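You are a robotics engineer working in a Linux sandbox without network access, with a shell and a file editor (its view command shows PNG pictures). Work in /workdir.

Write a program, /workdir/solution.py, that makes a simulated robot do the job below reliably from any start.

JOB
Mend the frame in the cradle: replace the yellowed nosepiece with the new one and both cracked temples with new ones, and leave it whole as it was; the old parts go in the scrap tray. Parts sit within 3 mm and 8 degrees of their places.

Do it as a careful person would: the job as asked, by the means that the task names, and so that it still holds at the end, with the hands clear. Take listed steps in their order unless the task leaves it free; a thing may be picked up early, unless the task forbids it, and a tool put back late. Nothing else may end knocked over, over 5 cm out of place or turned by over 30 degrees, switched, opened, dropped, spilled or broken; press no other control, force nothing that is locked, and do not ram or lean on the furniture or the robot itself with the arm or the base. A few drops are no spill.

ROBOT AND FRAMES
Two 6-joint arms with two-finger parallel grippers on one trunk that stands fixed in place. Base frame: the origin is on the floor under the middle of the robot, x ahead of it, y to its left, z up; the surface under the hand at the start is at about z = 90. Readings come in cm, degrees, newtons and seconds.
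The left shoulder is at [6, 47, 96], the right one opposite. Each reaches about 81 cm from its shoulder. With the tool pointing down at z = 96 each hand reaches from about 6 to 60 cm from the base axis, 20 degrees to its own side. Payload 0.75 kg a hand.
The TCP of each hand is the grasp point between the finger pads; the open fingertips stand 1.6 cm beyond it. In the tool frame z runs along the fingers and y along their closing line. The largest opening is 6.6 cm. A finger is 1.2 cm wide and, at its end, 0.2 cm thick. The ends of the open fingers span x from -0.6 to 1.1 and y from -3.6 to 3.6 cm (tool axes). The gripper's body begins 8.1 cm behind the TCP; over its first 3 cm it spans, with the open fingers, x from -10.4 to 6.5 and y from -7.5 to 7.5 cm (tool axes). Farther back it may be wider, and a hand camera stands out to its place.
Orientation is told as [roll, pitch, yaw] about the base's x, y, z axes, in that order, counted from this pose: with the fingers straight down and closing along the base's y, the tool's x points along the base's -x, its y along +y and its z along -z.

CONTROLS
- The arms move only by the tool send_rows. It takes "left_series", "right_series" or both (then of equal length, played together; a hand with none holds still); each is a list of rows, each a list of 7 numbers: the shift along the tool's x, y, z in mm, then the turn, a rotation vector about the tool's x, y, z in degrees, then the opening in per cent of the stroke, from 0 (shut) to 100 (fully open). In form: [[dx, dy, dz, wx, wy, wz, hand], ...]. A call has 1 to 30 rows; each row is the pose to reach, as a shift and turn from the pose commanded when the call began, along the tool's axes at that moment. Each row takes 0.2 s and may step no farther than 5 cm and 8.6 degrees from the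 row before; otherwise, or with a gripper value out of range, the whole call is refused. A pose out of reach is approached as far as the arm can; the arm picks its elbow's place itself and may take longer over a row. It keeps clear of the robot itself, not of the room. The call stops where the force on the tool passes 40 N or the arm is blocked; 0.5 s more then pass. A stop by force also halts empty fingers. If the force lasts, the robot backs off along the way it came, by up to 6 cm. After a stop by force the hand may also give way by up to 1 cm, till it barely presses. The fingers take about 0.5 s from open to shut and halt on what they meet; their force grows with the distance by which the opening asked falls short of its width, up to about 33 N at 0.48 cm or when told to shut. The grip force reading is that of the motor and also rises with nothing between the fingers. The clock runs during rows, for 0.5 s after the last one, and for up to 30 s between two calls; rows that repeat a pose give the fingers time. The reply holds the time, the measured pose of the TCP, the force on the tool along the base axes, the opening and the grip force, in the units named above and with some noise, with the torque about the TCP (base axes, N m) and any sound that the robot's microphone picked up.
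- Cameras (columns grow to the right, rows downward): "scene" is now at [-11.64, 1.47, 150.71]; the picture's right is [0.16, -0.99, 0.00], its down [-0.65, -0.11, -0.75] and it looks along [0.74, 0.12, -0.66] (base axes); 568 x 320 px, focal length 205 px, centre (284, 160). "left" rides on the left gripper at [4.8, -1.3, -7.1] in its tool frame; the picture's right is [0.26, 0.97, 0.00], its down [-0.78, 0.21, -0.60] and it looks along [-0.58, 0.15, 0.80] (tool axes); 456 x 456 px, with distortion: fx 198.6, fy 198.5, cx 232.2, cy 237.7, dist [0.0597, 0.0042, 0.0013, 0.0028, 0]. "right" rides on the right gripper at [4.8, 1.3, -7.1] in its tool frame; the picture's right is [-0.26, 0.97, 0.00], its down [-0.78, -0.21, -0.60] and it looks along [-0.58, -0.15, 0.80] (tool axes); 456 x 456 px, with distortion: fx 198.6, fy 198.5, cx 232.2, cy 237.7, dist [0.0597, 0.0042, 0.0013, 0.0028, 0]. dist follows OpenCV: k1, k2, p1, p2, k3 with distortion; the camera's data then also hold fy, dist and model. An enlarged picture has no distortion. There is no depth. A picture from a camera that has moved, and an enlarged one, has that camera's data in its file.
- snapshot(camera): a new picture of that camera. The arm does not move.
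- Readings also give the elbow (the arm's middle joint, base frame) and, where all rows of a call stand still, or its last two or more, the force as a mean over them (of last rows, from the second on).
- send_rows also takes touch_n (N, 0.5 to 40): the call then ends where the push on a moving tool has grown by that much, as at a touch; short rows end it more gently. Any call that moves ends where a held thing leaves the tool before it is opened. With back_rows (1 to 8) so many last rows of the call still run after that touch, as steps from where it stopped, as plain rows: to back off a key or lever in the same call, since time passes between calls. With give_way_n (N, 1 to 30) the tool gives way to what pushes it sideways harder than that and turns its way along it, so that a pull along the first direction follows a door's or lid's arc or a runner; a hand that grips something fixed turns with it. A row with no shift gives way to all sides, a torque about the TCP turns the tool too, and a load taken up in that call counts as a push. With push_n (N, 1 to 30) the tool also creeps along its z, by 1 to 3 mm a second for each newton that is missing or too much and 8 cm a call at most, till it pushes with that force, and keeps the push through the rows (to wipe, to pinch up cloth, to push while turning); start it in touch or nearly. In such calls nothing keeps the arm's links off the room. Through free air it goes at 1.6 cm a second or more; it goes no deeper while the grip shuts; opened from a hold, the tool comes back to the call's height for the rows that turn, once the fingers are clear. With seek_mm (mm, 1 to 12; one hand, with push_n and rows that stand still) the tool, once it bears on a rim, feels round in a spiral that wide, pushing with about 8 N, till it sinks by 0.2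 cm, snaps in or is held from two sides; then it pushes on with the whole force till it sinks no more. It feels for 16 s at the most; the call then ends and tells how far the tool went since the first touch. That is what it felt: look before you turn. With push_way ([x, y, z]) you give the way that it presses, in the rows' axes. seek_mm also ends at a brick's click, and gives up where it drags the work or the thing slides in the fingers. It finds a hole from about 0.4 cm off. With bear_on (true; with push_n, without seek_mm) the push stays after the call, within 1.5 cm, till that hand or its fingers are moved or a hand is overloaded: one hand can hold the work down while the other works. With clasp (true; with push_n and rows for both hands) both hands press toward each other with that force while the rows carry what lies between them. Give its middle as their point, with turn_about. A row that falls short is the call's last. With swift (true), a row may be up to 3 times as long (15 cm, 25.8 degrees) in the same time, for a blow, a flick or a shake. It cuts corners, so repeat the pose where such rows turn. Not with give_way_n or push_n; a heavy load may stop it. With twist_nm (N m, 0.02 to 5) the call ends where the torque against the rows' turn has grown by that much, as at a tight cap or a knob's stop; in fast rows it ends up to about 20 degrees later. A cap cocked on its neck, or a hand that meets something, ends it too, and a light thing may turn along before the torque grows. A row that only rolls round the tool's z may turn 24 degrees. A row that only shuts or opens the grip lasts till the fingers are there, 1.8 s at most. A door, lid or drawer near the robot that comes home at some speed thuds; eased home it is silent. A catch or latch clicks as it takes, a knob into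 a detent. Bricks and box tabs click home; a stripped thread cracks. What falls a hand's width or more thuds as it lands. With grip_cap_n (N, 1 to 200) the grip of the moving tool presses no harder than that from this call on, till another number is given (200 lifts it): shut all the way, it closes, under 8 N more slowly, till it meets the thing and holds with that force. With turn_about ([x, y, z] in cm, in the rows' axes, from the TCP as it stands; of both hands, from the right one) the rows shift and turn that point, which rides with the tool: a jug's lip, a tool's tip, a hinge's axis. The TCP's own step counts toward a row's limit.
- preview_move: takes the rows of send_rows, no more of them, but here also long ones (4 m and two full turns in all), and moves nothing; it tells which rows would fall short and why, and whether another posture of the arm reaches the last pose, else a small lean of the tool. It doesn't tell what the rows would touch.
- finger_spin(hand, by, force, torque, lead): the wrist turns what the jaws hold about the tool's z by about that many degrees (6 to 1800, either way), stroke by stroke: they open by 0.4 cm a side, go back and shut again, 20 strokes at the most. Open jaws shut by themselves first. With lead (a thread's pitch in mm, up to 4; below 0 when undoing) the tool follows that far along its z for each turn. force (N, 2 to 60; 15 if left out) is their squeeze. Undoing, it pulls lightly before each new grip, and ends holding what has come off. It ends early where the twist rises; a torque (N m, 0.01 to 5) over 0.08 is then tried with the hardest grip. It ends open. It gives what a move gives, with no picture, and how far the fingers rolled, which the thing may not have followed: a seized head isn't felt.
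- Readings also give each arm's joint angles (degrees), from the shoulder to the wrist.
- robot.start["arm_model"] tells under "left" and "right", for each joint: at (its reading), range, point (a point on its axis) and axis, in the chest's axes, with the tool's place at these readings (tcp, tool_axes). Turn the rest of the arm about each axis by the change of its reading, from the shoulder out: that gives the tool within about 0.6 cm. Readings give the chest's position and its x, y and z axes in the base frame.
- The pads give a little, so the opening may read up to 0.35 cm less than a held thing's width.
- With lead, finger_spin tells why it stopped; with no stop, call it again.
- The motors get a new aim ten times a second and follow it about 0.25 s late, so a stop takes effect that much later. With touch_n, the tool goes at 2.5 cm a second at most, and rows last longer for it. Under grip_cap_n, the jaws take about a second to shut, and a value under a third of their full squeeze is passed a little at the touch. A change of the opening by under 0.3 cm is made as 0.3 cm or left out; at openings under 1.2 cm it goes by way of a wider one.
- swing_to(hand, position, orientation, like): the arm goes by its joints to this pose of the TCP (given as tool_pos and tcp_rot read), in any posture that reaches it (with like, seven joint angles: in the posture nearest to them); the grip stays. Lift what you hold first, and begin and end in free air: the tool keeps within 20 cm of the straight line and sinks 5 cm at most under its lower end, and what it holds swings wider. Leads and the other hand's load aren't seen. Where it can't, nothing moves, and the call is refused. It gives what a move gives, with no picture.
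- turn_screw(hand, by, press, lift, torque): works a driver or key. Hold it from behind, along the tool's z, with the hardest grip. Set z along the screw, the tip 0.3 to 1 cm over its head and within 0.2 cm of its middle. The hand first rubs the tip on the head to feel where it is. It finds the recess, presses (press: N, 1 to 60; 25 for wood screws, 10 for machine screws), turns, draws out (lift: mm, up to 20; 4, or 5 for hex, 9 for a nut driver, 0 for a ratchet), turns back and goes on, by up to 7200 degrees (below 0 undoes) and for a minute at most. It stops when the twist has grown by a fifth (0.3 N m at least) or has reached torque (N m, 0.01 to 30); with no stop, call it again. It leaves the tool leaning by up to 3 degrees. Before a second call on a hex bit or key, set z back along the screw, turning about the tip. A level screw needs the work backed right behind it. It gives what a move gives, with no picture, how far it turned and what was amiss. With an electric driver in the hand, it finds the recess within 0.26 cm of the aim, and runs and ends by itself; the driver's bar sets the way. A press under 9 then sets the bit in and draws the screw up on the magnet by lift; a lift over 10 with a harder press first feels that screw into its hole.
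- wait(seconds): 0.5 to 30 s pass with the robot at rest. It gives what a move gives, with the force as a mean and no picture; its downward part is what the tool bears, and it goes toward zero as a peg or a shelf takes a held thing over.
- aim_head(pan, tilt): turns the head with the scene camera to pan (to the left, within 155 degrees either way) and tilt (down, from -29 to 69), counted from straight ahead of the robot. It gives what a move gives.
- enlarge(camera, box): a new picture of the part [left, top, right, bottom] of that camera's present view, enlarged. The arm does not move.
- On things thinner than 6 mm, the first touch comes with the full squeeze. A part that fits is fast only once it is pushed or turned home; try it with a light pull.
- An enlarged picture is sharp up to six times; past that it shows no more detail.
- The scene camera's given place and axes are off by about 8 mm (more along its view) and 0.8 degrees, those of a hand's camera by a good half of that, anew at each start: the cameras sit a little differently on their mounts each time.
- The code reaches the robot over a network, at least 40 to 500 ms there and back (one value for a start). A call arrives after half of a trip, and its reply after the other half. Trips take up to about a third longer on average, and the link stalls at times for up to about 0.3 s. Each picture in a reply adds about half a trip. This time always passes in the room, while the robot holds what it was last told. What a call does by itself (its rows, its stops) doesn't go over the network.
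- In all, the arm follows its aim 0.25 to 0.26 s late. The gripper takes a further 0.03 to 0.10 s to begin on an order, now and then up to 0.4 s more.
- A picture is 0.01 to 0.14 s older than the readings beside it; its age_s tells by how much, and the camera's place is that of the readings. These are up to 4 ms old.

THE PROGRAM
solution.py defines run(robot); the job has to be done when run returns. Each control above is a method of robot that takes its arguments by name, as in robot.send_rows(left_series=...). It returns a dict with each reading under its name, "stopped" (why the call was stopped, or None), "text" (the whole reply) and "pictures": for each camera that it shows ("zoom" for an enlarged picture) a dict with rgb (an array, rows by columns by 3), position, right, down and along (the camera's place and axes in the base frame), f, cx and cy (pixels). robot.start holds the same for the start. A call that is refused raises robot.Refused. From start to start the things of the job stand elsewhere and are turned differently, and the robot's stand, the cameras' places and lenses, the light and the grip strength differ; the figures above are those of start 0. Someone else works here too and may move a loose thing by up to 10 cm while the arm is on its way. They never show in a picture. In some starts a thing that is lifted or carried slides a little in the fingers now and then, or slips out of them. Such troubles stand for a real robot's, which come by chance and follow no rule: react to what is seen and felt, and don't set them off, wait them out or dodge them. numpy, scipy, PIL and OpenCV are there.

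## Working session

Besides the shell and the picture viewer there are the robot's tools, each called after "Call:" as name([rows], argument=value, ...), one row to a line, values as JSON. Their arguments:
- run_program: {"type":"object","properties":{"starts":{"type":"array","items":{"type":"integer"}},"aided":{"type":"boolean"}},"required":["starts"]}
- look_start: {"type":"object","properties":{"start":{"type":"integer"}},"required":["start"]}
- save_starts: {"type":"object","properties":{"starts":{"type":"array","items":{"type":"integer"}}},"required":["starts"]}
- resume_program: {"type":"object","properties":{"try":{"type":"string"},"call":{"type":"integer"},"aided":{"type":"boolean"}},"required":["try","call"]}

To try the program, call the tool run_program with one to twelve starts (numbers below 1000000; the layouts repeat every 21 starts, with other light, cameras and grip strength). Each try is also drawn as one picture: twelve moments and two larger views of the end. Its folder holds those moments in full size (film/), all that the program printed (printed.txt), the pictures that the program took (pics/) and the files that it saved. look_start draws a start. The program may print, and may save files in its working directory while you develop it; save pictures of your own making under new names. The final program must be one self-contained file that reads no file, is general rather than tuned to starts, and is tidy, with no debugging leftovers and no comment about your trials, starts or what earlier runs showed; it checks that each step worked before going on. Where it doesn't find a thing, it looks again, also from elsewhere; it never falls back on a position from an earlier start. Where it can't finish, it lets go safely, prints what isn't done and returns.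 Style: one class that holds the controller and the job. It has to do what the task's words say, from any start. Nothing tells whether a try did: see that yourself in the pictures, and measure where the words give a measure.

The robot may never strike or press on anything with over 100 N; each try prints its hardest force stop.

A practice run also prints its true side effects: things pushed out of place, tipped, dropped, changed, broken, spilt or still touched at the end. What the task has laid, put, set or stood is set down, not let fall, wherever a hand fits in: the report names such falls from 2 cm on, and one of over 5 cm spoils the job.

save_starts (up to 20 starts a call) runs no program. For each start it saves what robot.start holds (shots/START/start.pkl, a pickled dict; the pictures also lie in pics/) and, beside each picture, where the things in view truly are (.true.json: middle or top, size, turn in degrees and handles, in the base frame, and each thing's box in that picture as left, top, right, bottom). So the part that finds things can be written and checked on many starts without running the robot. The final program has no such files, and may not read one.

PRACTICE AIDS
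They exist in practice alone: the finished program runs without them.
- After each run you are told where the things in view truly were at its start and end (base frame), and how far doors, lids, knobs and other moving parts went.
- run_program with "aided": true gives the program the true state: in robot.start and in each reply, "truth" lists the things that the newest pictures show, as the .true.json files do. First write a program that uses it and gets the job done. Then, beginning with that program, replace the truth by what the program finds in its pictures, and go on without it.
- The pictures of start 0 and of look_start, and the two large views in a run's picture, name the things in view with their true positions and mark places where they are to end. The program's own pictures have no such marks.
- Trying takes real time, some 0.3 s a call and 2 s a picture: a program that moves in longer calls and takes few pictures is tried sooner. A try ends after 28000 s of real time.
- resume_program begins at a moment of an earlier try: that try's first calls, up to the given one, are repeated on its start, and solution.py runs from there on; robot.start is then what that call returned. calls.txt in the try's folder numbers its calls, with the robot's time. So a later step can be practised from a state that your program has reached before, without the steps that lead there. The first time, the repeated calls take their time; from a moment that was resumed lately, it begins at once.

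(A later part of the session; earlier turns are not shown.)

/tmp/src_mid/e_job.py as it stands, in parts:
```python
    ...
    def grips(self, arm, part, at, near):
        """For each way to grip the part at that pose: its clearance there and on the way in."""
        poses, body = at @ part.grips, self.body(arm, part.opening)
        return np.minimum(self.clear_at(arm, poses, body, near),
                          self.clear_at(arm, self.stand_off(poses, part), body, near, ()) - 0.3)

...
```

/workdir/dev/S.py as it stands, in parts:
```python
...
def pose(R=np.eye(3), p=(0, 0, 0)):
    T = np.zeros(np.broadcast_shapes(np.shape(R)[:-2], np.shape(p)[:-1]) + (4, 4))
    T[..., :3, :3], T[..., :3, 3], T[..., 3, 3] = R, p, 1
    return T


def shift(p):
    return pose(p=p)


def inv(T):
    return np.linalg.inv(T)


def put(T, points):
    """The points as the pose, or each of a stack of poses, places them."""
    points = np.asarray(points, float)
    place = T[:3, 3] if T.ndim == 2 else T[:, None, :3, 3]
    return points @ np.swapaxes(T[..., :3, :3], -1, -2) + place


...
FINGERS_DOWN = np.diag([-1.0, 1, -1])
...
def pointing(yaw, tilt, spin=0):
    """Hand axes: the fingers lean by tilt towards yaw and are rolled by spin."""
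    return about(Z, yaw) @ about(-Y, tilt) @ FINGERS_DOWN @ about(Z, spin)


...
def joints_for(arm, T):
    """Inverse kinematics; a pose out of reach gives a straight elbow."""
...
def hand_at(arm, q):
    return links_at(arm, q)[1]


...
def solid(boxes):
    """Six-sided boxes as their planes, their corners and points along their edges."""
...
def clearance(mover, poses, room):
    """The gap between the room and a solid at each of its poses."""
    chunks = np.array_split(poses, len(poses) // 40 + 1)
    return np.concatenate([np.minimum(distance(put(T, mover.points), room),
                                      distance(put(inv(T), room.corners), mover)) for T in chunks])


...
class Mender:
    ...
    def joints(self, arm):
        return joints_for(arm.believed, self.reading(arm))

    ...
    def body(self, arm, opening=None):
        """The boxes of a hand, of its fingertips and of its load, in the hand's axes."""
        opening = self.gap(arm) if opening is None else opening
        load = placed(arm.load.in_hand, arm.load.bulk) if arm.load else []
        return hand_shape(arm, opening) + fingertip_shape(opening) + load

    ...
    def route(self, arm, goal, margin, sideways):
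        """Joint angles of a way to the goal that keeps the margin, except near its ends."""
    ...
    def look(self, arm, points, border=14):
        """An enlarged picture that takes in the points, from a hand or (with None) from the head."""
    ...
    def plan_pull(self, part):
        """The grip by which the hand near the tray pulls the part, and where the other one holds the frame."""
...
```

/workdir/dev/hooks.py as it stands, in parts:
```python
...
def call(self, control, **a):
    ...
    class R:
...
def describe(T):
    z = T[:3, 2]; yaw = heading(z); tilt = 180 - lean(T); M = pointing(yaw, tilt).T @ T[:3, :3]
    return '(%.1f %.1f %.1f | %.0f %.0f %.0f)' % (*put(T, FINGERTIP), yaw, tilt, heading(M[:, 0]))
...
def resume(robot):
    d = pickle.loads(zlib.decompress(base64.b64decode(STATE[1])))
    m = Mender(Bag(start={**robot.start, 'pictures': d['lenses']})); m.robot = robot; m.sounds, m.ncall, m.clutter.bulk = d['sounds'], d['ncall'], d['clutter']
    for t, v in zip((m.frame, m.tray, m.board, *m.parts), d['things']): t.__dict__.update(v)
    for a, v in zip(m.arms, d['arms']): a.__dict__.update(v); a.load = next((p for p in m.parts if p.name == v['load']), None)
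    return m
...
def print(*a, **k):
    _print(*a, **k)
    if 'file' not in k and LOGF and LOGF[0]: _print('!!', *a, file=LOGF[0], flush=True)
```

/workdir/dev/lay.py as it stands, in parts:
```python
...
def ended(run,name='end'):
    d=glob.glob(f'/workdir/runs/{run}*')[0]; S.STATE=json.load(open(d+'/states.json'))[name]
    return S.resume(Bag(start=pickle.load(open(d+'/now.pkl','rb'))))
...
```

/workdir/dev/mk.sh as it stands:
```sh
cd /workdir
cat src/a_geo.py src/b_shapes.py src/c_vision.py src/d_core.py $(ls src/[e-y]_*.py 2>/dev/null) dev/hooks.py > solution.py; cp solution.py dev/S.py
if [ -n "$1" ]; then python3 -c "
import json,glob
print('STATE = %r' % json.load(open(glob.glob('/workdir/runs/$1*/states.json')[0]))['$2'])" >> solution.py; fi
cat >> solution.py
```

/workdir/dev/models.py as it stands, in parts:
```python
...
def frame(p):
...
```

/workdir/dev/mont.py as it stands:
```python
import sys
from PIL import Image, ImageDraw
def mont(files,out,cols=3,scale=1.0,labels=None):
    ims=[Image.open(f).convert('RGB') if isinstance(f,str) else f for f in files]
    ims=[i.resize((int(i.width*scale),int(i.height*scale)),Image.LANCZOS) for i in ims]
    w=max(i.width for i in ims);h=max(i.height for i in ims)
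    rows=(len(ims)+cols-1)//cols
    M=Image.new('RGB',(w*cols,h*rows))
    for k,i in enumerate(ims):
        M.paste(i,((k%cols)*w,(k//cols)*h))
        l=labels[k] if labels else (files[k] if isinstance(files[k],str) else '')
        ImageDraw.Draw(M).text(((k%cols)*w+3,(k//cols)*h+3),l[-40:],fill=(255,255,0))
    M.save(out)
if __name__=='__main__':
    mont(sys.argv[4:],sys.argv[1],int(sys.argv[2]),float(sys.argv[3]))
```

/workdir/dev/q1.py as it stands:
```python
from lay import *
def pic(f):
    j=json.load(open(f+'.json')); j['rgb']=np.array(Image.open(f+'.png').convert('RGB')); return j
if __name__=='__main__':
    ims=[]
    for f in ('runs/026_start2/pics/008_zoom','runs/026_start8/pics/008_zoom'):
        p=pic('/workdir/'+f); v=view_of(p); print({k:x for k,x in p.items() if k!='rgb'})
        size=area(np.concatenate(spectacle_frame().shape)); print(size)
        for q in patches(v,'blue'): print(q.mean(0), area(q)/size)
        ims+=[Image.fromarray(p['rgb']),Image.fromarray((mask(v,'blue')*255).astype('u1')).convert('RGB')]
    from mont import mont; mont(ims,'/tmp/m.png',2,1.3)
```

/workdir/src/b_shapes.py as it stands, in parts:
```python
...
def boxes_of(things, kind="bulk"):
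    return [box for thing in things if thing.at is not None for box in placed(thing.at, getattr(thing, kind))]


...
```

View /workdir/dev/m.png

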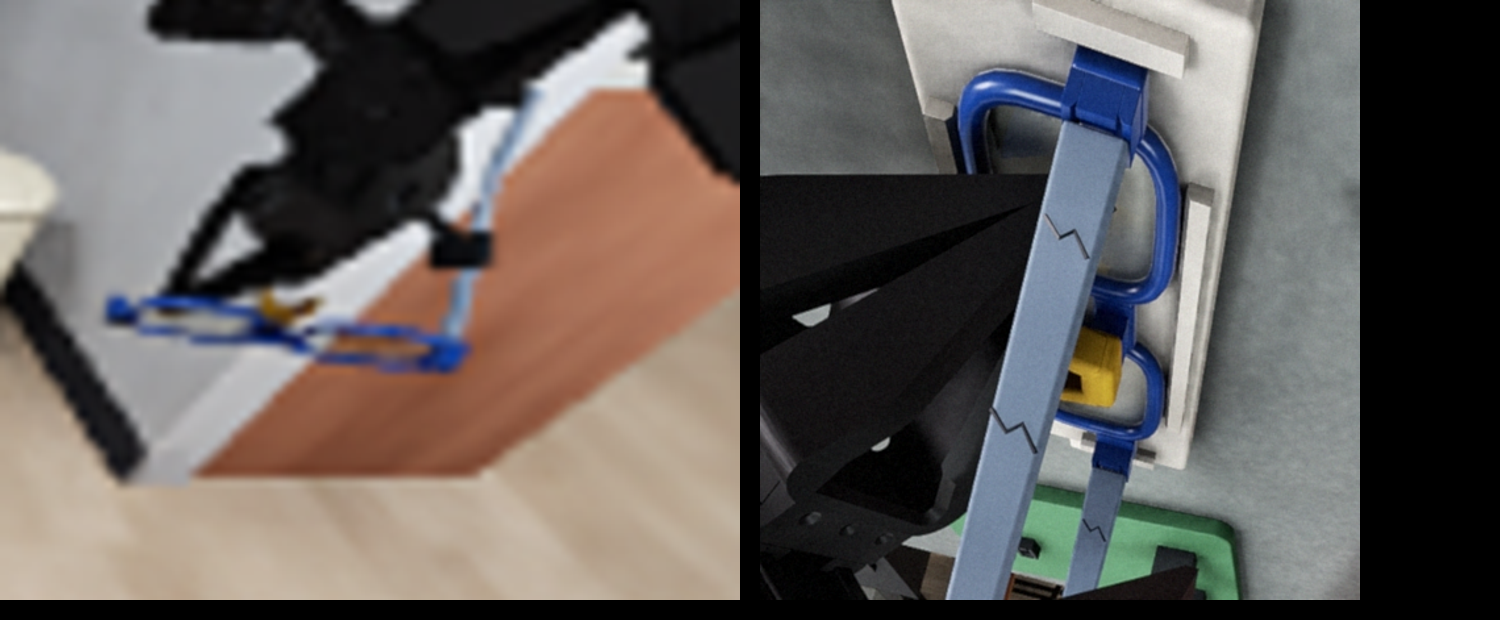

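```bash
cd /workdir/dev && cat lay.py | head -40; cat ../runs/029_start71/printed.txt | head; cat fake.py | head -60
```

```text
import sys,json,glob; sys.path.insert(0,'/workdir/dev')
from S import *
import S
def things(s):
    T={}
    for f in glob.glob(f'/workdir/shots/{s}/pics/*.true.json'):
        for t in json.load(open(f))['things']:
            if 'centre' in t and not any(u['centre']==t['centre'] for u in T.get(t['name'],[])): T.setdefault(t['name'],[]).append(t)
    return T
def ended(run,name='end'):
    d=glob.glob(f'/workdir/runs/{run}*')[0]; S.STATE=json.load(open(d+'/states.json'))[name]
    return S.resume(Bag(start=pickle.load(open(d+'/now.pkl','rb'))))
def mender(s,stage=0):
    T=things(s); m=Mender(Bag(start=pickle.load(open(f'/workdir/shots/{s}/start.pkl','rb')))); m.T=T
    x,y=T['glasses front'][0]['centre'][:2]; ok=lambda T: Bag(share=1,count=99,T=T); N=Mender.note
    S.log=lambda *a:None
    m.note(m.frame,ok(shift((x,y,90)))); m.note(m.tray,ok(shift((x-.5,y+18.5,90))))
    if 'spares board' in T: b=T['spares board'][0]; m.note(m.board,ok(pose(about(Z,b['yaw']+90),(*b['centre'][:2],90))))
    if 'new nosepiece' in T:
        b=T['new nosepiece'][0]; n=m.new[0]; n.at=lying(n,n.rest,b['yaw']+90,np.array(b['centre']))
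    m.clutter.bulk=[span(x+24,100,-90,90,0,30),span(x+13.2,x+33,y-27,y-1,0,5),span(x+13.8,x+16,y+13,y+24,0,5),span(x+12,x+27,y+28,y+46,0,5)]
    for p in m.old[:stage]: p.at=None; p.place='tray'
    for a in m.arms:
        P=pose(pointing(-45*a.side,10),(26,38*a.side,118)); m.now[a.name+'_tool_pos']=P[:3,3]; m.now[a.name+'_tcp_rot']=Rotation.from_matrix(P[:3,:3]@FINGERS_DOWN).as_euler('xyz',degrees=True)
    return m
the right hand's camera doesn't find the frame
the right hand's camera doesn't find the frame
the right hand's camera doesn't find the frame
the right hand's camera doesn't find the frame
from lay import *
from q1 import pic
TRUE={0:((40,-1),(35.6,-16.8,-103),(49.3,-25.4,81)),1:((40,-1),(34.7,-22,-79),(50.3,-10.8,49)),2:((40,19),(41.2,-.4,-82),(46.6,27.6,0)),3:((40,-1),(43.5,-20.3,-94),(29,-25.9,-151)),
4:((40,19),(40.5,2.5,-81),(29.2,7.8,122)),5:((40,-1),(39.9,-21.9,-94),(30,-17,85)),6:((45,19),(41,2.5,-84),(35.3,17.3,-32)),7:((40,19),(35,.6,-90),(41.5,-6.3,78)),
8:((40,9),(39.3,-10.7,-79),(47.4,13.5,-134)),9:((40,-1),(35.5,-21.6,-80),(47.8,-2.7,50)),10:((40,-1),(40.9,-19.9,-78),(28.2,-1.5,-15)),11:((40,-1),(36.5,-19.2,-97),(48.1,-14.2,-94)),
12:((45,-6),(42.6,-25.7,-78),(35,-13.7,-80)),13:((40,-1),(42,-17.7,-70),(28.6,-4.8,22)),14:((40,19),(40.9,1.8,-76),(29.4,-.3,-87)),15:((40,-1),(35.9,-17.9,-83),(50.2,-11.6,72)),
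16:((40,-1),(37.3,-19.7,-69),(46.8,-8.9,-175)),17:((40,14),(37.8,-8.2,-89),(46,4.2,-70)),18:((40,19),(37.7,3.5,-97),(35.1,-7.8,-107)),19:((40,9),(36.4,-12,-98),(49.5,4.2,10))}
class Fake:
    Refused=ValueError
    def __init__(s,start):
        d=glob.glob(f'/workdir/runs/02[78]_start{start}')[0]; fs=sorted(f[:-4] for f in glob.glob(d+'/pics/*.png'))
        s.scene=pic([f for f in fs if 'scene' in f][-1]); z=[pic(f) for f in fs if 'zoom' in f]; s.n=0
        s.start={**pickle.load(open(d+'/now.pkl','rb')),'pictures':{'scene':s.scene}}
        f=s.scene['f']*6; s.f=f; s.c=(np.array([s.scene['cx'],s.scene['cy']])+.5)*6-.5
        M=np.zeros((1920,3408,3),'u1')
        for p in [s.scene]+z:
            k=f/p['f']; A=np.array([[k,0,s.c[0]-k*p['cx']],[0,k,s.c[1]-k*p['cy']]])
            W=cv2.warpAffine(p['rgb'],A,(3408,1920),flags=cv2.INTER_CUBIC); m=np.zeros(p['rgb'].shape[:2],'u1'); m[3:-3,3:-3]=1; m=cv2.warpAffine(m,A,(3408,1920),flags=cv2.INTER_NEAREST)
            M[m>0]=W[m>0]
        s.M=M
    def enlarge(s,camera,box):
        s.n+=1; l,t,r,b=[6*v for v in box]; k=568/(r-l); h=int(round((b-t)*k)); im=cv2.resize(s.M[t:b,l:r],(568,h),interpolation=cv2.INTER_AREA)
        return {'text':'','pictures':{'zoom':{**s.scene,'rgb':im,'f':s.f*k,'cx':(s.c[0]-l+.5)*k-.5,'cy':(s.c[1]-t+.5)*k-.5}}}
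def layout(L,gone=(),off=(0,0)):
    m=mender(0); (x,y),b,n=TRUE[L]; ok=lambda T: Bag(share=1,count=99,T=T); O=shift((*off,0))
    m.note(m.frame,ok(O@shift((x,y,90)))); m.note(m.tray,ok(O@shift((x-.5,y+18.5,90)))); m.note(m.board,ok(O@pose(about(Z,b[2]+90),(*b[:2],90))))
    p=m.new[0]; p.at=O@lying(p,p.rest,n[2]+90,np.array([*n[:2],90])); x+=off[0]; y+=off[1]
    m.clutter.bulk=[span(x+24,100,-90,90,0,30),span(x+13.2,x+33,y-27,y-1,0,5),span(x+13.8,x+16,y+13,y+24,0,5),span(x+12,x+27,y+28,y+46,0,5)]
    for k in gone: m.old[k].at=None; m.old[k].place='tray'
    return m
```

```bash
cd /workdir/dev && cat > u1.py <<'E'
from lay import *
m=ended('029_start71','survey24')
S.log=lambda *a:None
part=m.old[0]
def setpose(m,a,P):
    q=joints_for(a,P); R=hand_at(a.believed,q); m.now[a.name+'_tool_pos']=R[:3,3]; m.now[a.name+'_tcp_rot']=Rotation.from_matrix(R[:3,:3]@FINGERS_DOWN).as_euler('xyz',degrees=True)
for a in m.arms: setpose(m,a,pose(pointing(-45*a.side,10),(26,38*a.side,118)))
plan=m.plan_pull(part); print(describe(plan.hold))
m=ended('029_start71','pull50'); m.now['right_finger_gap']=0; m.now['left_finger_gap']=.7
setpose(m,m.right,shift(2*Z)@plan.hold); setpose(m,m.left,shift(3*Z)@part.at@part.grips[plan.grip])
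a=m.right
T=pose(pointing(-45*a.side,10),(26,38*a.side,118))
for mg,sw in (3.5,0),(2.2,0),(2.2,4),(1.2,2):
    path=m.route(a,T,mg,sw)
    if path is not None: print(mg,sw); break
tem=solid(boxes_of([m.old[1]]))
for q in [m.joints(a),*path[:16]]:
    H=hand_at(a,q); print(describe(H),[round(float(clearance(solid([b]),H[None],tem)[0]),1) for b in m.body(a)], put(inv(H),put(m.old[1].at,(-2.2,0,13.2))))
E
python3 u1.py
```

```text
(40.4 13.5 91.6 | 25 52 -72)
3.5 0
(40.4 13.5 93.6 | 25 52 -72) [5.6, 4.9, 3.6, 5.6, 8.8, 4.7, 4.7, 7.5, 5.5] [  7.22  -8.14 -10.7 ]
(40.1 12.8 96.2 | 25 52 -72) [5.5, 3.7, 3.0, 4.8, 8.1, 5.3, 5.1, 6.0, 5.3] [ 7.35 -6.47 -8.55]
(39.6 12.1 98.8 | 25 52 -72) [4.8, 3.6, 3.2, 4.5, 8.3, 7.1, 3.6, 5.1, 4.7] [ 7.36 -4.86 -6.39]
(39.1 11.3 101.3 | 25 52 -72) [3.9, 3.3, 3.7, 5.8, 7.9, 8.6, 2.9, 5.0, 5.0] [ 7.28 -3.3  -4.22]
(38.6 10.3 103.7 | 25 52 -72) [3.6, 3.8, 5.2, 7.9, 9.4, 11.0, 3.9, 4.6, 4.5] [ 7.09 -1.81 -2.03]
(38.0 9.3 106.0 | 25 52 -72) [3.9, 4.6, 6.9, 10.1, 10.1, 13.2, 5.7, 3.9, 4.0] [ 6.8  -0.4   0.17]
(37.4 8.2 108.3 | 25 52 -72) [5.8, 5.8, 8.5, 12.2, 12.1, 14.7, 7.9, 4.2, 4.3] [6.42 0.92 2.39]
(36.7 6.9 110.5 | 25 52 -72) [7.5, 7.5, 10.4, 13.5, 14.3, 16.0, 10.1, 5.1, 5.1] [5.95 2.15 4.62]
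(36.0 5.6 112.6 | 25 52 -72) [9.8, 9.8, 12.6, 15.3, 16.2, 17.4, 11.7, 5.4, 5.3] [5.4  3.28 6.86]
(37.3 3.1 113.0 | 23 49 -71) [10.2, 10.2, 12.5, 16.1, 17.0, 17.8, 12.4, 5.8, 5.6] [2.77 4.28 7.27]
(38.4 0.5 113.4 | 21 47 -70) [10.3, 10.6, 12.5, 16.9, 17.4, 18.7, 12.6, 6.7, 6.0] [0.23 5.32 7.66]
(39.3 -2.0 113.8 | 18 45 -69) [10.4, 10.8, 12.5, 17.1, 17.8, 19.6, 12.8, 6.5, 6.4] [-2.23  6.39  8.04]
(40.0 -4.6 114.2 | 16 43 -68) [10.4, 10.8, 12.6, 17.3, 18.1, 20.4, 13.5, 6.7, 6.7] [-4.6   7.49  8.42]
(40.4 -7.2 114.5 | 14 41 -67) [10.8, 11.0, 13.4, 17.5, 18.2, 21.1, 14.1, 8.6, 8.5] [-6.88  8.59  8.81]
(40.7 -9.7 114.8 | 13 39 -66) [11.3, 11.6, 14.4, 17.8, 18.4, 21.5, 15.6, 10.5, 10.7] [-9.08  9.69  9.21]
(40.8 -12.2 115.1 | 11 36 -65) [12.5, 12.7, 15.4, 18.1, 18.6, 21.9, 16.6, 12.6, 12.8] [-11.2   10.77   9.63]
(40.8 -14.6 115.3 | 10 34 -64) [13.5, 13.5, 16.2, 18.6, 18.8, 22.3, 17.0, 14.8, 14.9] [-13.24  11.84  10.08]
```

```bash
cd /workdir/dev && python3 mont.py m.png 3 1 ../runs/029_start71/pics/{034,077,079,082,084,097}_zoom.png
```

```text
(no output)
```

View /workdir/dev/m.png

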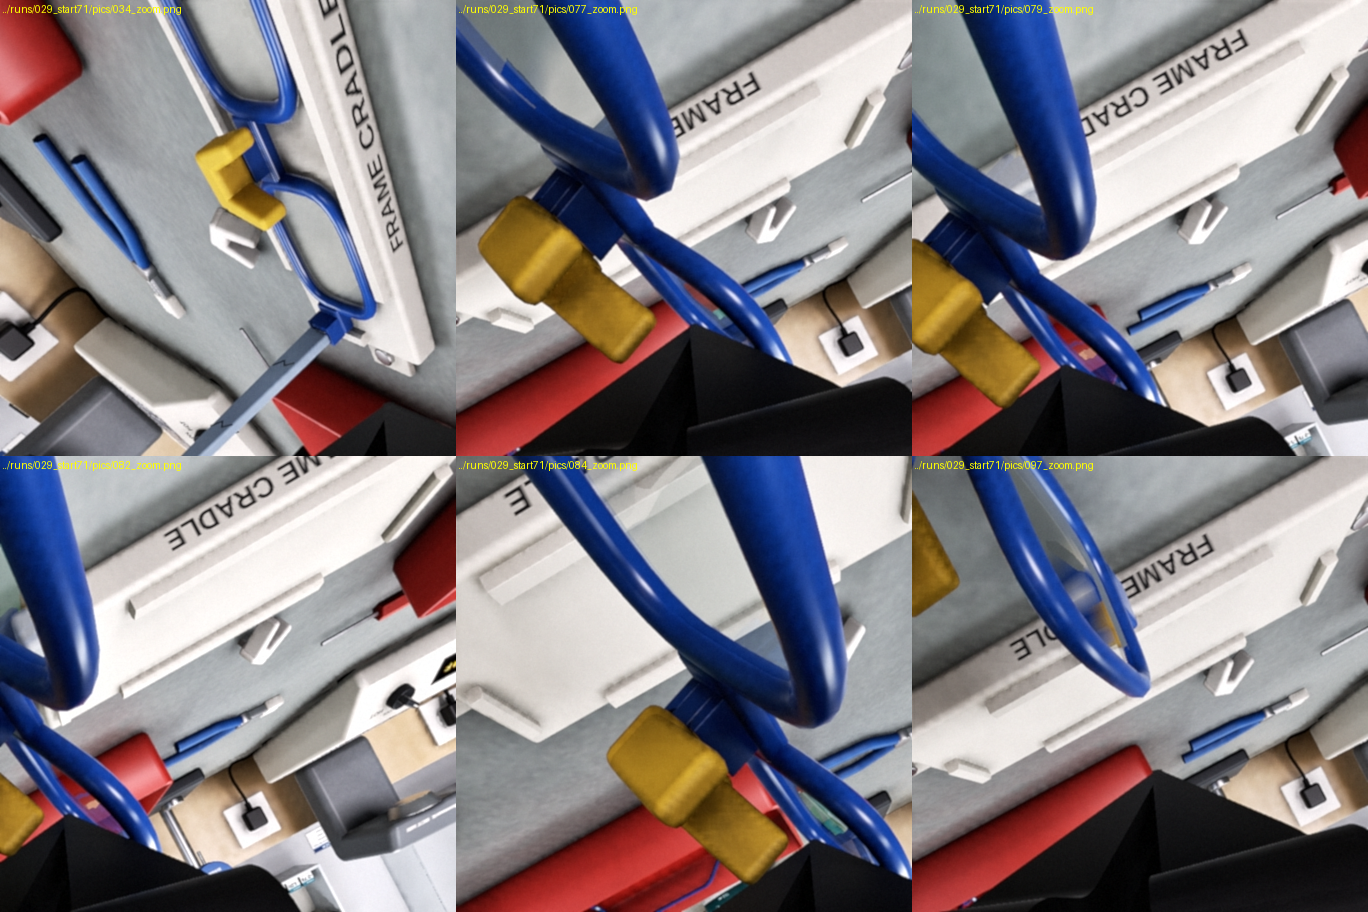

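```bash
cd /workdir && grep -H "^PULL" runs/*/log.txt | sed 's/runs\///; s/\/log.txt:PULL//' | awk '!s[$0]++' | cut -c1-150 | tail -50
bash dev/mk.sh 029_start71 pull50 <<'E'
def test(robot):
    m=resume(robot)
    print({k:v for k,v in m.now.items() if 'gap' in k or 'grasp' in k or 'ft_f' in k})
    for a in m.arms:
        v=m.look(a, put(m.frame.at,[(0,4.4,1.5),(0,4.4,3.5)]),25)
    m.call('snapshot',camera='right')
E
```

```text
023_start0 cracked left temple left (42.2 4.9 95.7 | -90 60 1) hold (42.2 -0.9 93.8 | 19 58 -0) lever 1.9 score 1.5
023_start0 cracked right temple left (42.0 -7.8 98.8 | -90 70 1) hold (41.5 -4.2 91.9 | 19 58 -0) lever 1.4 score 0.9
023_start0 yellowed nosepiece left (41.5 -0.4 92.6 | -102 40 1) hold (42.1 -4.2 91.7 | 39 40 -61) lever 2.0 score 0.9
026_start1 cracked left temple left (42.1 5.3 95.7 | -91 62 0) hold (42.2 -0.4 93.8 | 19 57 -0) lever 1.9 score 1.5
026_start1 cracked right temple left (41.8 -7.4 100.2 | -91 62 -180) hold (41.5 -3.9 91.8 | 19 57 30) lever 1.4 score 0.9
026_start1 yellowed nosepiece left (41.3 0.1 92.6 | -104 24 1) hold (42.1 -3.6 91.8 | 39 39 180) lever 2.0 score 0.7
026_start11 cracked left temple left (42.6 4.5 95.7 | -90 62 1) hold (42.8 -1.6 93.6 | 19 58 -120) lever 1.9 score 1.5
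026_start11 cracked right temple left (42.4 -8.2 100.2 | -90 62 1) hold (42.1 -4.1 91.8 | 19 58 30) lever 1.4 score 0.9
026_start12 cracked left temple left (43.2 -0.6 95.7 | -89 61 -1) hold (43.5 -6.2 93.8 | 22 56 1) lever 1.9 score 1.5
026_start12 cracked right temple left (43.5 -13.3 100.2 | -89 69 -1) hold (42.9 -9.7 91.8 | 22 56 31) lever 1.4 score 0.9
026_start12 yellowed nosepiece left (42.6 -5.8 92.6 | -90 39 -1) hold (42.9 -9.2 91.6 | 62 39 -58) lever 2.0 score 0.7
026_start6 cracked left temple left (44.7 24.6 95.6 | -91 62 -1) hold (44.8 19.0 93.8 | 39 65 0) lever 1.9 score 0.0
026_start8 cracked left temple left (41.3 15.5 95.7 | -89 62 0) hold (41.6 9.8 93.8 | 22 57 0) lever 1.9 score 1.5
026_start8 cracked right temple left (41.6 2.8 100.1 | -89 62 -180) hold (41.1 6.3 91.8 | 22 57 30) lever 1.4 score 0.9
026_start8 yellowed nosepiece left (40.7 10.4 92.6 | -102 16 180) hold (41.1 6.5 91.8 | 42 48 30) lever 2.0 score 0.7
029_start65 cracked left temple left (39.9 24.6 95.7 | -90 62 -0) hold (40.4 19.3 93.7 | 38 68 -8) lever 1.9 gap 1.6 score 0.6
029_start65 cracked right temple left (39.9 11.9 98.1 | -90 54 -0) hold (39.3 16.0 91.9 | 26 64 25) lever 1.4 gap 1.1 score 0.9
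029_start65 yellowed nosepiece left (39.3 19.5 92.5 | -103 8 -0) hold (39.2 16.3 91.8 | 50 49 -158) lever 1.6 gap 1.2 score 0.8
029_start69 cracked left temple left (44.7 24.7 95.7 | -89 62 -0) hold (45.3 19.4 93.7 | 41 69 -5) lever 1.9 gap 1.4 score 0.1
029_start69 cracked right temple left (44.9 12.0 100.2 | -89 62 180) hold (44.2 15.9 91.9 | 31 61 -2) lever 1.4 gap 1.1 score 0.8
029_start69 yellowed nosepiece left (44.1 19.5 92.6 | -102 16 -180) hold (43.5 15.9 91.7 | 46 52 -56) lever 2.0 gap 1.3 score 0.5
029_start70 cracked left temple left (42.0 24.7 95.7 | -90 62 -0) hold (42.5 19.4 93.7 | 37 67 -9) lever 1.9 gap 1.6 score 0.4
029_start70 cracked right temple left (42.1 12.0 100.2 | -90 62 180) hold (41.6 15.7 91.9 | 33 61 -7) lever 1.3 gap 1.0 score 0.8
029_start70 yellowed nosepiece left (41.4 19.6 92.5 | -103 8 180) hold (41.3 16.2 91.9 | 39 60 11) lever 1.7 gap 1.4 score 0.8
029_start71 cracked left temple left (41.0 14.8 98.2 | -90 62 0) hold (40.4 13.5 91.6 | 25 52 -72) lever 1.2 gap 1.1 score 1.3
029_start71 cracked right temple left (40.9 2.1 100.2 | -90 62 0) hold (40.7 5.6 91.9 | 15 61 18) lever 1.3 gap 1.1 score 1.1
029_start74 cracked left temple left (41.1 5.4 98.3 | -91 70 -0) hold (40.9 3.8 91.9 | 8 56 2) lever 1.2 gap 1.3 score 1.4
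029_start74 cracked right temple left (40.9 -7.2 100.2 | -91 62 180) hold (40.7 -4.1 91.9 | 12 61 2) lever 1.2 gap 1.1 score 1.1
029_start74 yellowed nosepiece left (40.4 0.2 92.6 | -104 32 180) hold (40.8 -3.8 91.8 | 29 49 16) lever 2.1 gap 1.9 score 0.9
029_start80 cracked left temple left (41.0 19.6 95.7 | -91 62 0) hold (41.6 13.7 93.4 | 20 55 75) lever 1.9 gap 2.1 score 1.2
029_start80 cracked right temple left (40.8 6.9 100.2 | -91 62 180) hold (40.4 10.7 91.9 | 18 61 27) lever 1.3 gap 1.2 score 1.1
029_start80 yellowed nosepiece left (40.3 14.5 92.5 | -104 8 -0) hold (40.2 11.3 91.8 | 55 48 -148) lever 1.6 gap 1.2 score 0.8
```

Call:
resume_program(try="029_start71", call=50)

```text
start 71: the program ran to its end; ended at 77 s after 3 calls; force stops 0; side effects: mend front is still touched; mend left old is still touched; picture: runs/030_start71/film.png
truly, at the start (base frame, cm): glasses front middle [40.0, 9.0, 91.8], turned -90.0 degrees; new temple middle [42.3, -7.7, 97.9], turned -79.0 degrees; new temple middle [43.2, -12.4, 97.9], turned -79.0 degrees; yellowed nosepiece middle [40.2, 9.0, 92.6], turned -90.0 degrees; cracked temple middle [39.9, 15.4, 98.9], turned -90.0 degrees; cracked temple middle [39.9, 2.7, 98.9], turned -90.0 degrees; scrap tray top [39.5, 27.5, 90.4], turned -90.0 degrees; scrap tray middle [39.5, 27.5, 91.7], turned -90.0 degrees; optical screwdriver middle [54.7, 27.4, 90.5], turned -84.0 degrees; black glasses case lid middle [57.0, 46.0, 94.6], turned to -0.0 degrees (shut 0.0, open 105.0); glasses case middle [57.0, 46.0, 91.4], turned -90.0 degrees; nose pad pliers middle [64.7, 18.1, 90.5], turned 80.0 degrees; right bench top drawer middle [41.6, 8.0, 77.3], slid to -0.0 (shut 0.0, open 29.0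); nose pad pliers arm middle [66.7, 17.4, 90.5], turned to -0.0 degrees (shut 0.0, open 25.0); spares board middle [39.3, -10.7, 91.7], turned -79.0 degrees
truly, at the end (base frame, cm): glasses front middle [40.2, 8.9, 94.0], turned -87.0 degrees; new nosepiece middle [47.4, 13.5, 90.6], turned -134.0 degrees; new temple middle [42.3, -7.7, 97.9], turned -79.0 degrees; new temple middle [43.2, -12.4, 97.9], turned -79.0 degrees; yellowed nosepiece middle [40.5, 9.0, 94.7], turned -87.0 degrees; cracked temple middle [39.7, 15.4, 102.0], turned -90.0 degrees; cracked temple middle [41.9, 3.2, 101.3], turned -87.0 degrees; scrap tray top [39.5, 27.5, 90.4], turned -90.0 degrees; scrap tray middle [39.5, 27.5, 91.7], turned -90.0 degrees; right bench top drawer middle [41.6, 8.0, 77.3], slid to -0.0 (shut 0.0, open 29.0); optical screwdriver middle [54.7, 27.4, 90.5], turned -84.0 degrees; spares board middle [39.3, -10.7, 91.7], turned -79.0 degrees; nose pad pliers middle [64.7, 18.1, 90.5], turned 80.0 degrees; nose pad pliers arm middle [66.7, 17.4, 90.5], turned to -0.0 degrees (shut 0.0, open 25.0); job tray middle [62.0, -4.0, 92.1], turned 0.0 degrees; right bench third drawer middle [41.5, 8.0, 61.8], slid to 0.0 (shut 0.0, open 29.0)
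truly, parts that move: black glasses case lid turns from 0 (shut) to 105 (open) degrees: -0 at the start, -0 to -0 on the way, -0 at the end; right bench top drawer slides from 0 (shut) to 290 (open) mm: -0 at the start, -0 to -0 on the way, -0 at the end; nose pad pliers arm turns from 0 (shut) to 25 (open) degrees: -0 at the start, -0 to -0 on the way, -0 at the end; right bench third drawer slides from 0 (shut) to 290 (open) mm: 0 at the start, 0 to 0 on the way, 0 at the end; blue round glasses right temple turns from 85 (shut) to 0 (open) degrees: 0 at the start, 0 to 0 on the way, 0 at the end
{'left_ft_force': [1.6, 0.7, -4.1], 'left_ft_torque': [-0.02, -0.09, 0.07], 'left_finger_gap': 0.75, 'left_grasp_force': 33.5, 'right_ft_force': [2.1, 7.1, -4.5], 'right_finger_gap': 0.0, 'right_grasp_force': 24.9}
```

```bash
cd /workdir/dev && ls ../runs/030_start71/pics ../runs/030_start71/film; python3 mont.py m.png 3 1.2 $(ls ../runs/030_start71/pics/*.png | tail -3)
```

```text
../runs/030_start71/film:
00_0s.png
01_7s.png
02_16s.png
03_27s.png
04_35s.png
05_41s.png
06_49s.png
07_55s.png
08_63s.png
09_69s.png
10_74s.png
11_77s.png

../runs/030_start71/pics:
062_zoom.json
062_zoom.png
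063_zoom.json
063_zoom.png
064_right.json
064_right.png
```

View /workdir/dev/m.png

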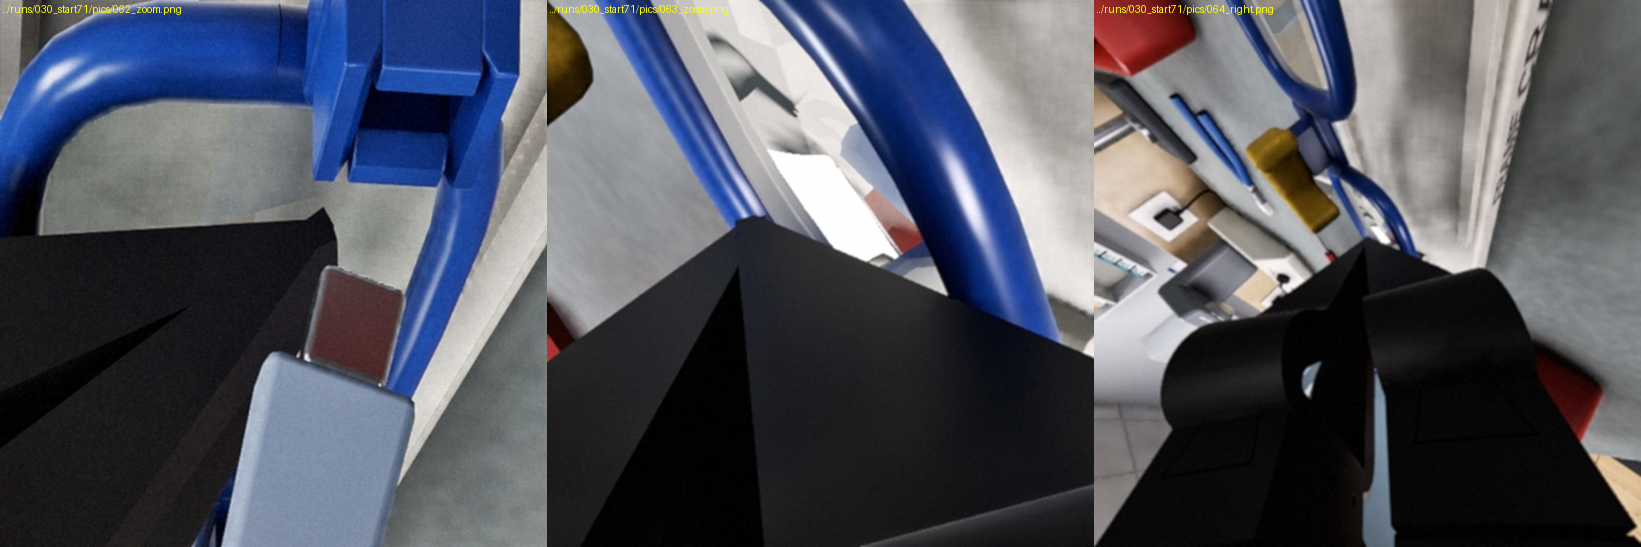

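```bash
cd /workdir && sed -n '/MARK insert206/,$p' runs/029_start65/log.txt | grep -v "^    bear\|  locate" | cut -c1-170 | head -75; ls runs/029_start65/sight* | tr '\n' ' ' | sed 's/runs\/029_start65\///g'
```

```text
MARK insert206 call 206 t 341.9 cpu 28
  travel 207 left (39.5 18.8 96.3 | 172 26 172)
  travel 210 left (39.5 18.8 95.8 | 172 26 172)
   >> 214 stopped in row 4 (left hand): the force on the tool changed by as much as was asked; the commanded pose now lies on the row's line, as far along as the tool got
   >> 219 heard: snap
MARK press221 call 221 t 360.6 cpu 28
FETCH new left temple left 600 (44.5 1.8 97.2 | -82 54 -0) spot None score 1.8
FETCH new right temple right 278 (45.0 -1.9 95.8 | 98 62 0) spot None score 1.8
FETCH new right temple left 4 (45.7 -2.4 94.5 | 8 46 -0) spot None score 1.6
FETCH new left temple left 432 (44.8 2.4 96.9 | 8 30 0) spot None score 1.6
  travel 222 left (26.0 38.0 116.4 | -45 10 0)
  travel 223 right (26.0 -38.0 116.4 | 45 10 -0)
  note 225 spares board True 0.98 170 (40.28 -0.67 90.00 | yaw 8 lean 0)
FETCH new right temple left 4 (45.7 -2.4 94.5 | 8 46 0) spot None score 1.6
  travel 227 left (40.7 7.4 100.2 | -90 40 180)
  note 228 spares board True 0.99 200 (40.35 -0.36 89.90 | yaw 8 lean 0)
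FETCH new right temple left 220 (45.8 -2.0 95.4 | 8 46 -0) spot None score 1.7
  travel 229 left (43.3 -2.4 97.8 | 8 46 -0)
  note 230 new right temple True 0.66 148 (45.36 -2.21 91.53 | yaw 8 lean 0)
  gripped 236 0.34 [-0.04  0.1  -0.47]
MARK pick237 call 237 t 400.1 cpu 30
  travel 238 left (36.2 12.5 100.7 | 1 46 1)
  travel 240 left (40.5 12.6 99.0 | 1 46 1)
  travel 241 right (46.9 -1.2 102.1 | 115 60 -35)
  sight 246 True 0.81 242 w0.03 before [ 0.22 -0.16  2.25] now [0.1  0.09 2.5 ] [ 0.9 -0.1  9. ]
  sight 251 True 0.75 240 w0.04 before [-0.04  0.18  1.7 ] now [-0.03  0.19  1.52] [0.3 1.9 0.6]
  sight 256 True 0.76 239 w0.05 before [-0.17 -0.    0.71] now [-0.2  -0.03  0.73] [ 0.3 -0.5 -0.2]
  sight 261 True 0.82 258 w0.10 before [0.12 0.09 0.23] now [0.16 0.1  0.2 ] [-0.1  0.2 -0.3]
  sight 266 True 0.74 230 w0.07 before [0.06 0.12 0.3 ] now [0.05 0.07 0.37] [ 0.3 -0.2 -0.1]
  sight 272 True 0.74 236 w0.10 before [ 0.11 -0.3   0.11] now [-0.03 -0.21  0.15] [-0.1 -2.7  0.5]
  sight 277 False None before [-0.26  0.05  0.5 ] now [-0.2   0.01  0.51] [-0.2  0.7  0.2]
!! the new right temple isn't seen well in the hand
  travel 282 right (26.0 -38.0 116.4 | 45 10 -0)
  travel 283 left (37.2 16.9 100.5 | -10 45 -1)
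  travel 285 left (40.8 12.3 98.8 | -10 45 -1)
  travel 286 right (42.4 -2.6 102.1 | 100 60 -35)
  sight 290 True 0.84 248 w0.05 before [ 0.43 -0.15  2.16] now [ 0.65 -0.13  2.03] [-0.1  1.2  0. ]
  sight 295 True 0.87 263 w0.05 before [-0.18  0.2   1.58] now [-0.22  0.19  1.6 ] [ 0.6 -0.3  0.2]
  sight 300 True 0.82 245 w0.04 before [-0.01  0.02  0.9 ] now [ 0.05 -0.04  0.89] [-0.1 -0.9 -0.1]
  sight 305 True 0.84 257 w0.06 before [-0.08  0.1   0.13] now [-0.09  0.12  0.05] [0.2 0.5 0.3]
  sight 310 True 0.87 261 w0.07 before [-0.04  0.03  0.39] now [-0.04  0.02  0.46] [-0.1  0.3 -0.1]
  sight 315 True 0.80 246 w0.10 before [ 0.14 -0.18  0.07] now [ 0.06 -0.13  0.04] [-0.3 -0.3 -0.7]
  sight 320 True 0.87 260 w0.07 before [-0.15  0.04  0.41] now [-0.08 -0.05  0.45] [0.2 0.3 0.5]
  sight 325 True 0.82 250 w0.06 before [0.06 0.05 0.31] now [0.07 0.03 0.27] [-0.1 -0.3  0.1]
  sight 330 True 0.83 250 w0.07 before [ 0.01  0.06 -0.22] now [ 0.02  0.08 -0.13] [-0.2 -0.5  0.1]
  sight 335 True 0.87 268 w0.07 before [0.   0.04 0.62] now [-0.01 -0.04  0.58] [0.3 0.3 0.1]
  sight 340 True 0.83 255 w0.06 before [-0.01 -0.02  0.27] now [-0.03  0.03  0.2 ] [ 0.   0.1 -0. ]
  sight 345 True 0.85 252 w0.07 before [ 0.07  0.07 -0.22] now [ 0.03  0.07 -0.15] [-0.1 -0.1 -0.1]
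  sight 350 True 0.84 249 w0.02 before [-0.03  0.17  0.64] now [-0.01  0.13  0.76] [-0.   0.3  0.4]
  sight 355 True 0.82 254 w0.05 before [-0.06  0.14  0.43] now [-0.1   0.14  0.18] [0.3 0.3 0.3]
  sight 360 True 0.84 252 w0.07 before [-0.04 -0.1   0.14] now [ 0.03 -0.12  0.24] [ 0.1 -0.6 -0.4]
  sight 365 True 0.84 258 w0.09 before [ 0.12 -0.21  0.06] now [ 0.03 -0.15  0.03] [-0.2 -0.3 -0.4]
  sight 370 True 0.84 251 w0.06 before [-0.1   0.17  0.35] now [-0.03  0.15  0.44] [0.3 1.1 0.5]
  sight 375 True 0.84 254 w0.05 before [-0.04  0.06  0.33] now [-0.11 -0.04  0.25] [ 0.1 -0.  -0.1]
  sight 380 True 0.85 252 w0.06 before [-0.   -0.04  0.31] now [0.11 0.03 0.44] [-0.1 -0.3 -0. ]
  sight 386 True 0.84 256 w0.10 before [ 0.45 -0.03  0.17] now [0.22 0.1  0.14] [1.2 0.  0.3]
!! the peg of the new right temple doesn't find its socket
  travel 391 right (26.0 -38.0 116.4 | 45 10 -0)
  travel 392 left (37.1 17.1 100.2 | -11 47 -2)
  travel 394 left (40.7 12.3 98.7 | -11 47 -2)
  travel 395 right (42.4 -2.6 102.1 | 100 60 -35)
  sight 399 True 0.84 250 w0.05 before [ 0.2  -0.23  2.24] now [ 0.33 -0.2   2.07] [-1.1  0.7 -0.4]
  sight 404 True 0.86 260 w0.05 before [-0.2  -0.07  1.58] now [-0.21 -0.07  1.54] [ 0.3 -0.6 -0.4]
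  sight 409 True 0.83 256 w0.06 before [0.   0.09 0.69] now [0.04 0.11 0.59] [-0.1 -0.7 -0.4]
  sight 414 True 0.84 254 w0.07 before [-0.01  0.16  0.18] now [0.01 0.1  0.25] [-0.1  0.1  0.2]
  sight 419 True 0.84 254 w0.07 before [ 0.02 -0.04  0.25] now [-0.02  0.    0.28] [-0.1 -0.   0.1]
  sight 424 True 0.84 249 w0.08 before [-0.06  0.08 -0.21] now [-0.    0.08 -0.12] [ 0.3 -0.5 -0. ]
  sight 429 True 0.84 254 w0.05 before [ 0.11 -0.09  0.75] now [ 0.18 -0.07  0.71] [-0.3  1.1  0.2]
  sight 434 True 0.79 241 w0.07 before [ 0.03 -0.12  0.55] now [-0.06 -0.12  0.56] [-0.1 -0.3  0.2]
  sight 439 True 0.82 243 w0.04 before [-0.16  0.   -0.04] now [-0.08  0.01 -0.04] [ 0.4  0.  -0.1]
  sight 444 True 0.84 254 w0.07 before [ 0.17  0.03 -0.15] now [ 0.03  0.08 -0.14] [ 0.7  0.  -0.9]
  sight 449 True 0.85 260 w0.07 before [-0.25 -0.17  0.59] now [-0.27 -0.21  0.55] [-0.5  0.2  0.3]
  sight 454 True 0.81 249 w0.06 before [-0.21 -0.14  0.13] now [-0.18 -0.15  0.06] [-0.1 -0.  -0.2]
  sight 459 True 0.85 257 w0.07 before [ 0.01 -0.02  0.3 ] now [-0.   -0.03  0.37] [-0.3  0.3 -0. ]
  sight 464 True 0.83 251 w0.07 before [ 0.11  0.2  -0.2 ] now [ 0.04  0.07 -0.14] [ 0.2 -0.6 -0.4]
sight176.jpg sight181.jpg sight186.jpg sight191.jpg sight196.jpg sight201.jpg sight246.jpg sight251.jpg sight256.jpg sight261.jpg sight266.jpg sight272.jpg sight290.jpg sight295.jpg sight300.jpg sight305.jpg sight310.jpg sight315.jpg sight320.jpg sight325.jpg sight330.jpg sight335.jpg sight340.jpg sight345.jpg sight350.jpg sight355.jpg sight360.jpg sight365.jpg sight370.jpg sight375.jpg sight380.jpg sight386.jpg sight399.jpg sight404.jpg sight409.jpg sight414.jpg sight419.jpg sight424.jpg sight429.jpg sight434.jpg sight439.jpg sight444.jpg sight449.jpg sight454.jpg sight459.jpg sight464.jpg sight469.jpg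 sight474.jpg sight479.jpg sight484.jpg sight489.jpg sight494.jpg sight499.jpg sight512.jpg sight517.jpg sight522.jpg sight527.jpg sight532.jpg sight537.jpg sight542.jpg sight547.jpg sight552.jpg sight557.jpg sight562.jpg sight567.jpg sight572.jpg sight577.jpg sight582.jpg sight587.jpg sight592.jpg 
```

```bash
cd /workdir/dev && python3 mont.py m.png 2 0.95 ../runs/029_start65/sight{310,315,330,345,386,424}.jpg
```

```text
(no output)
```

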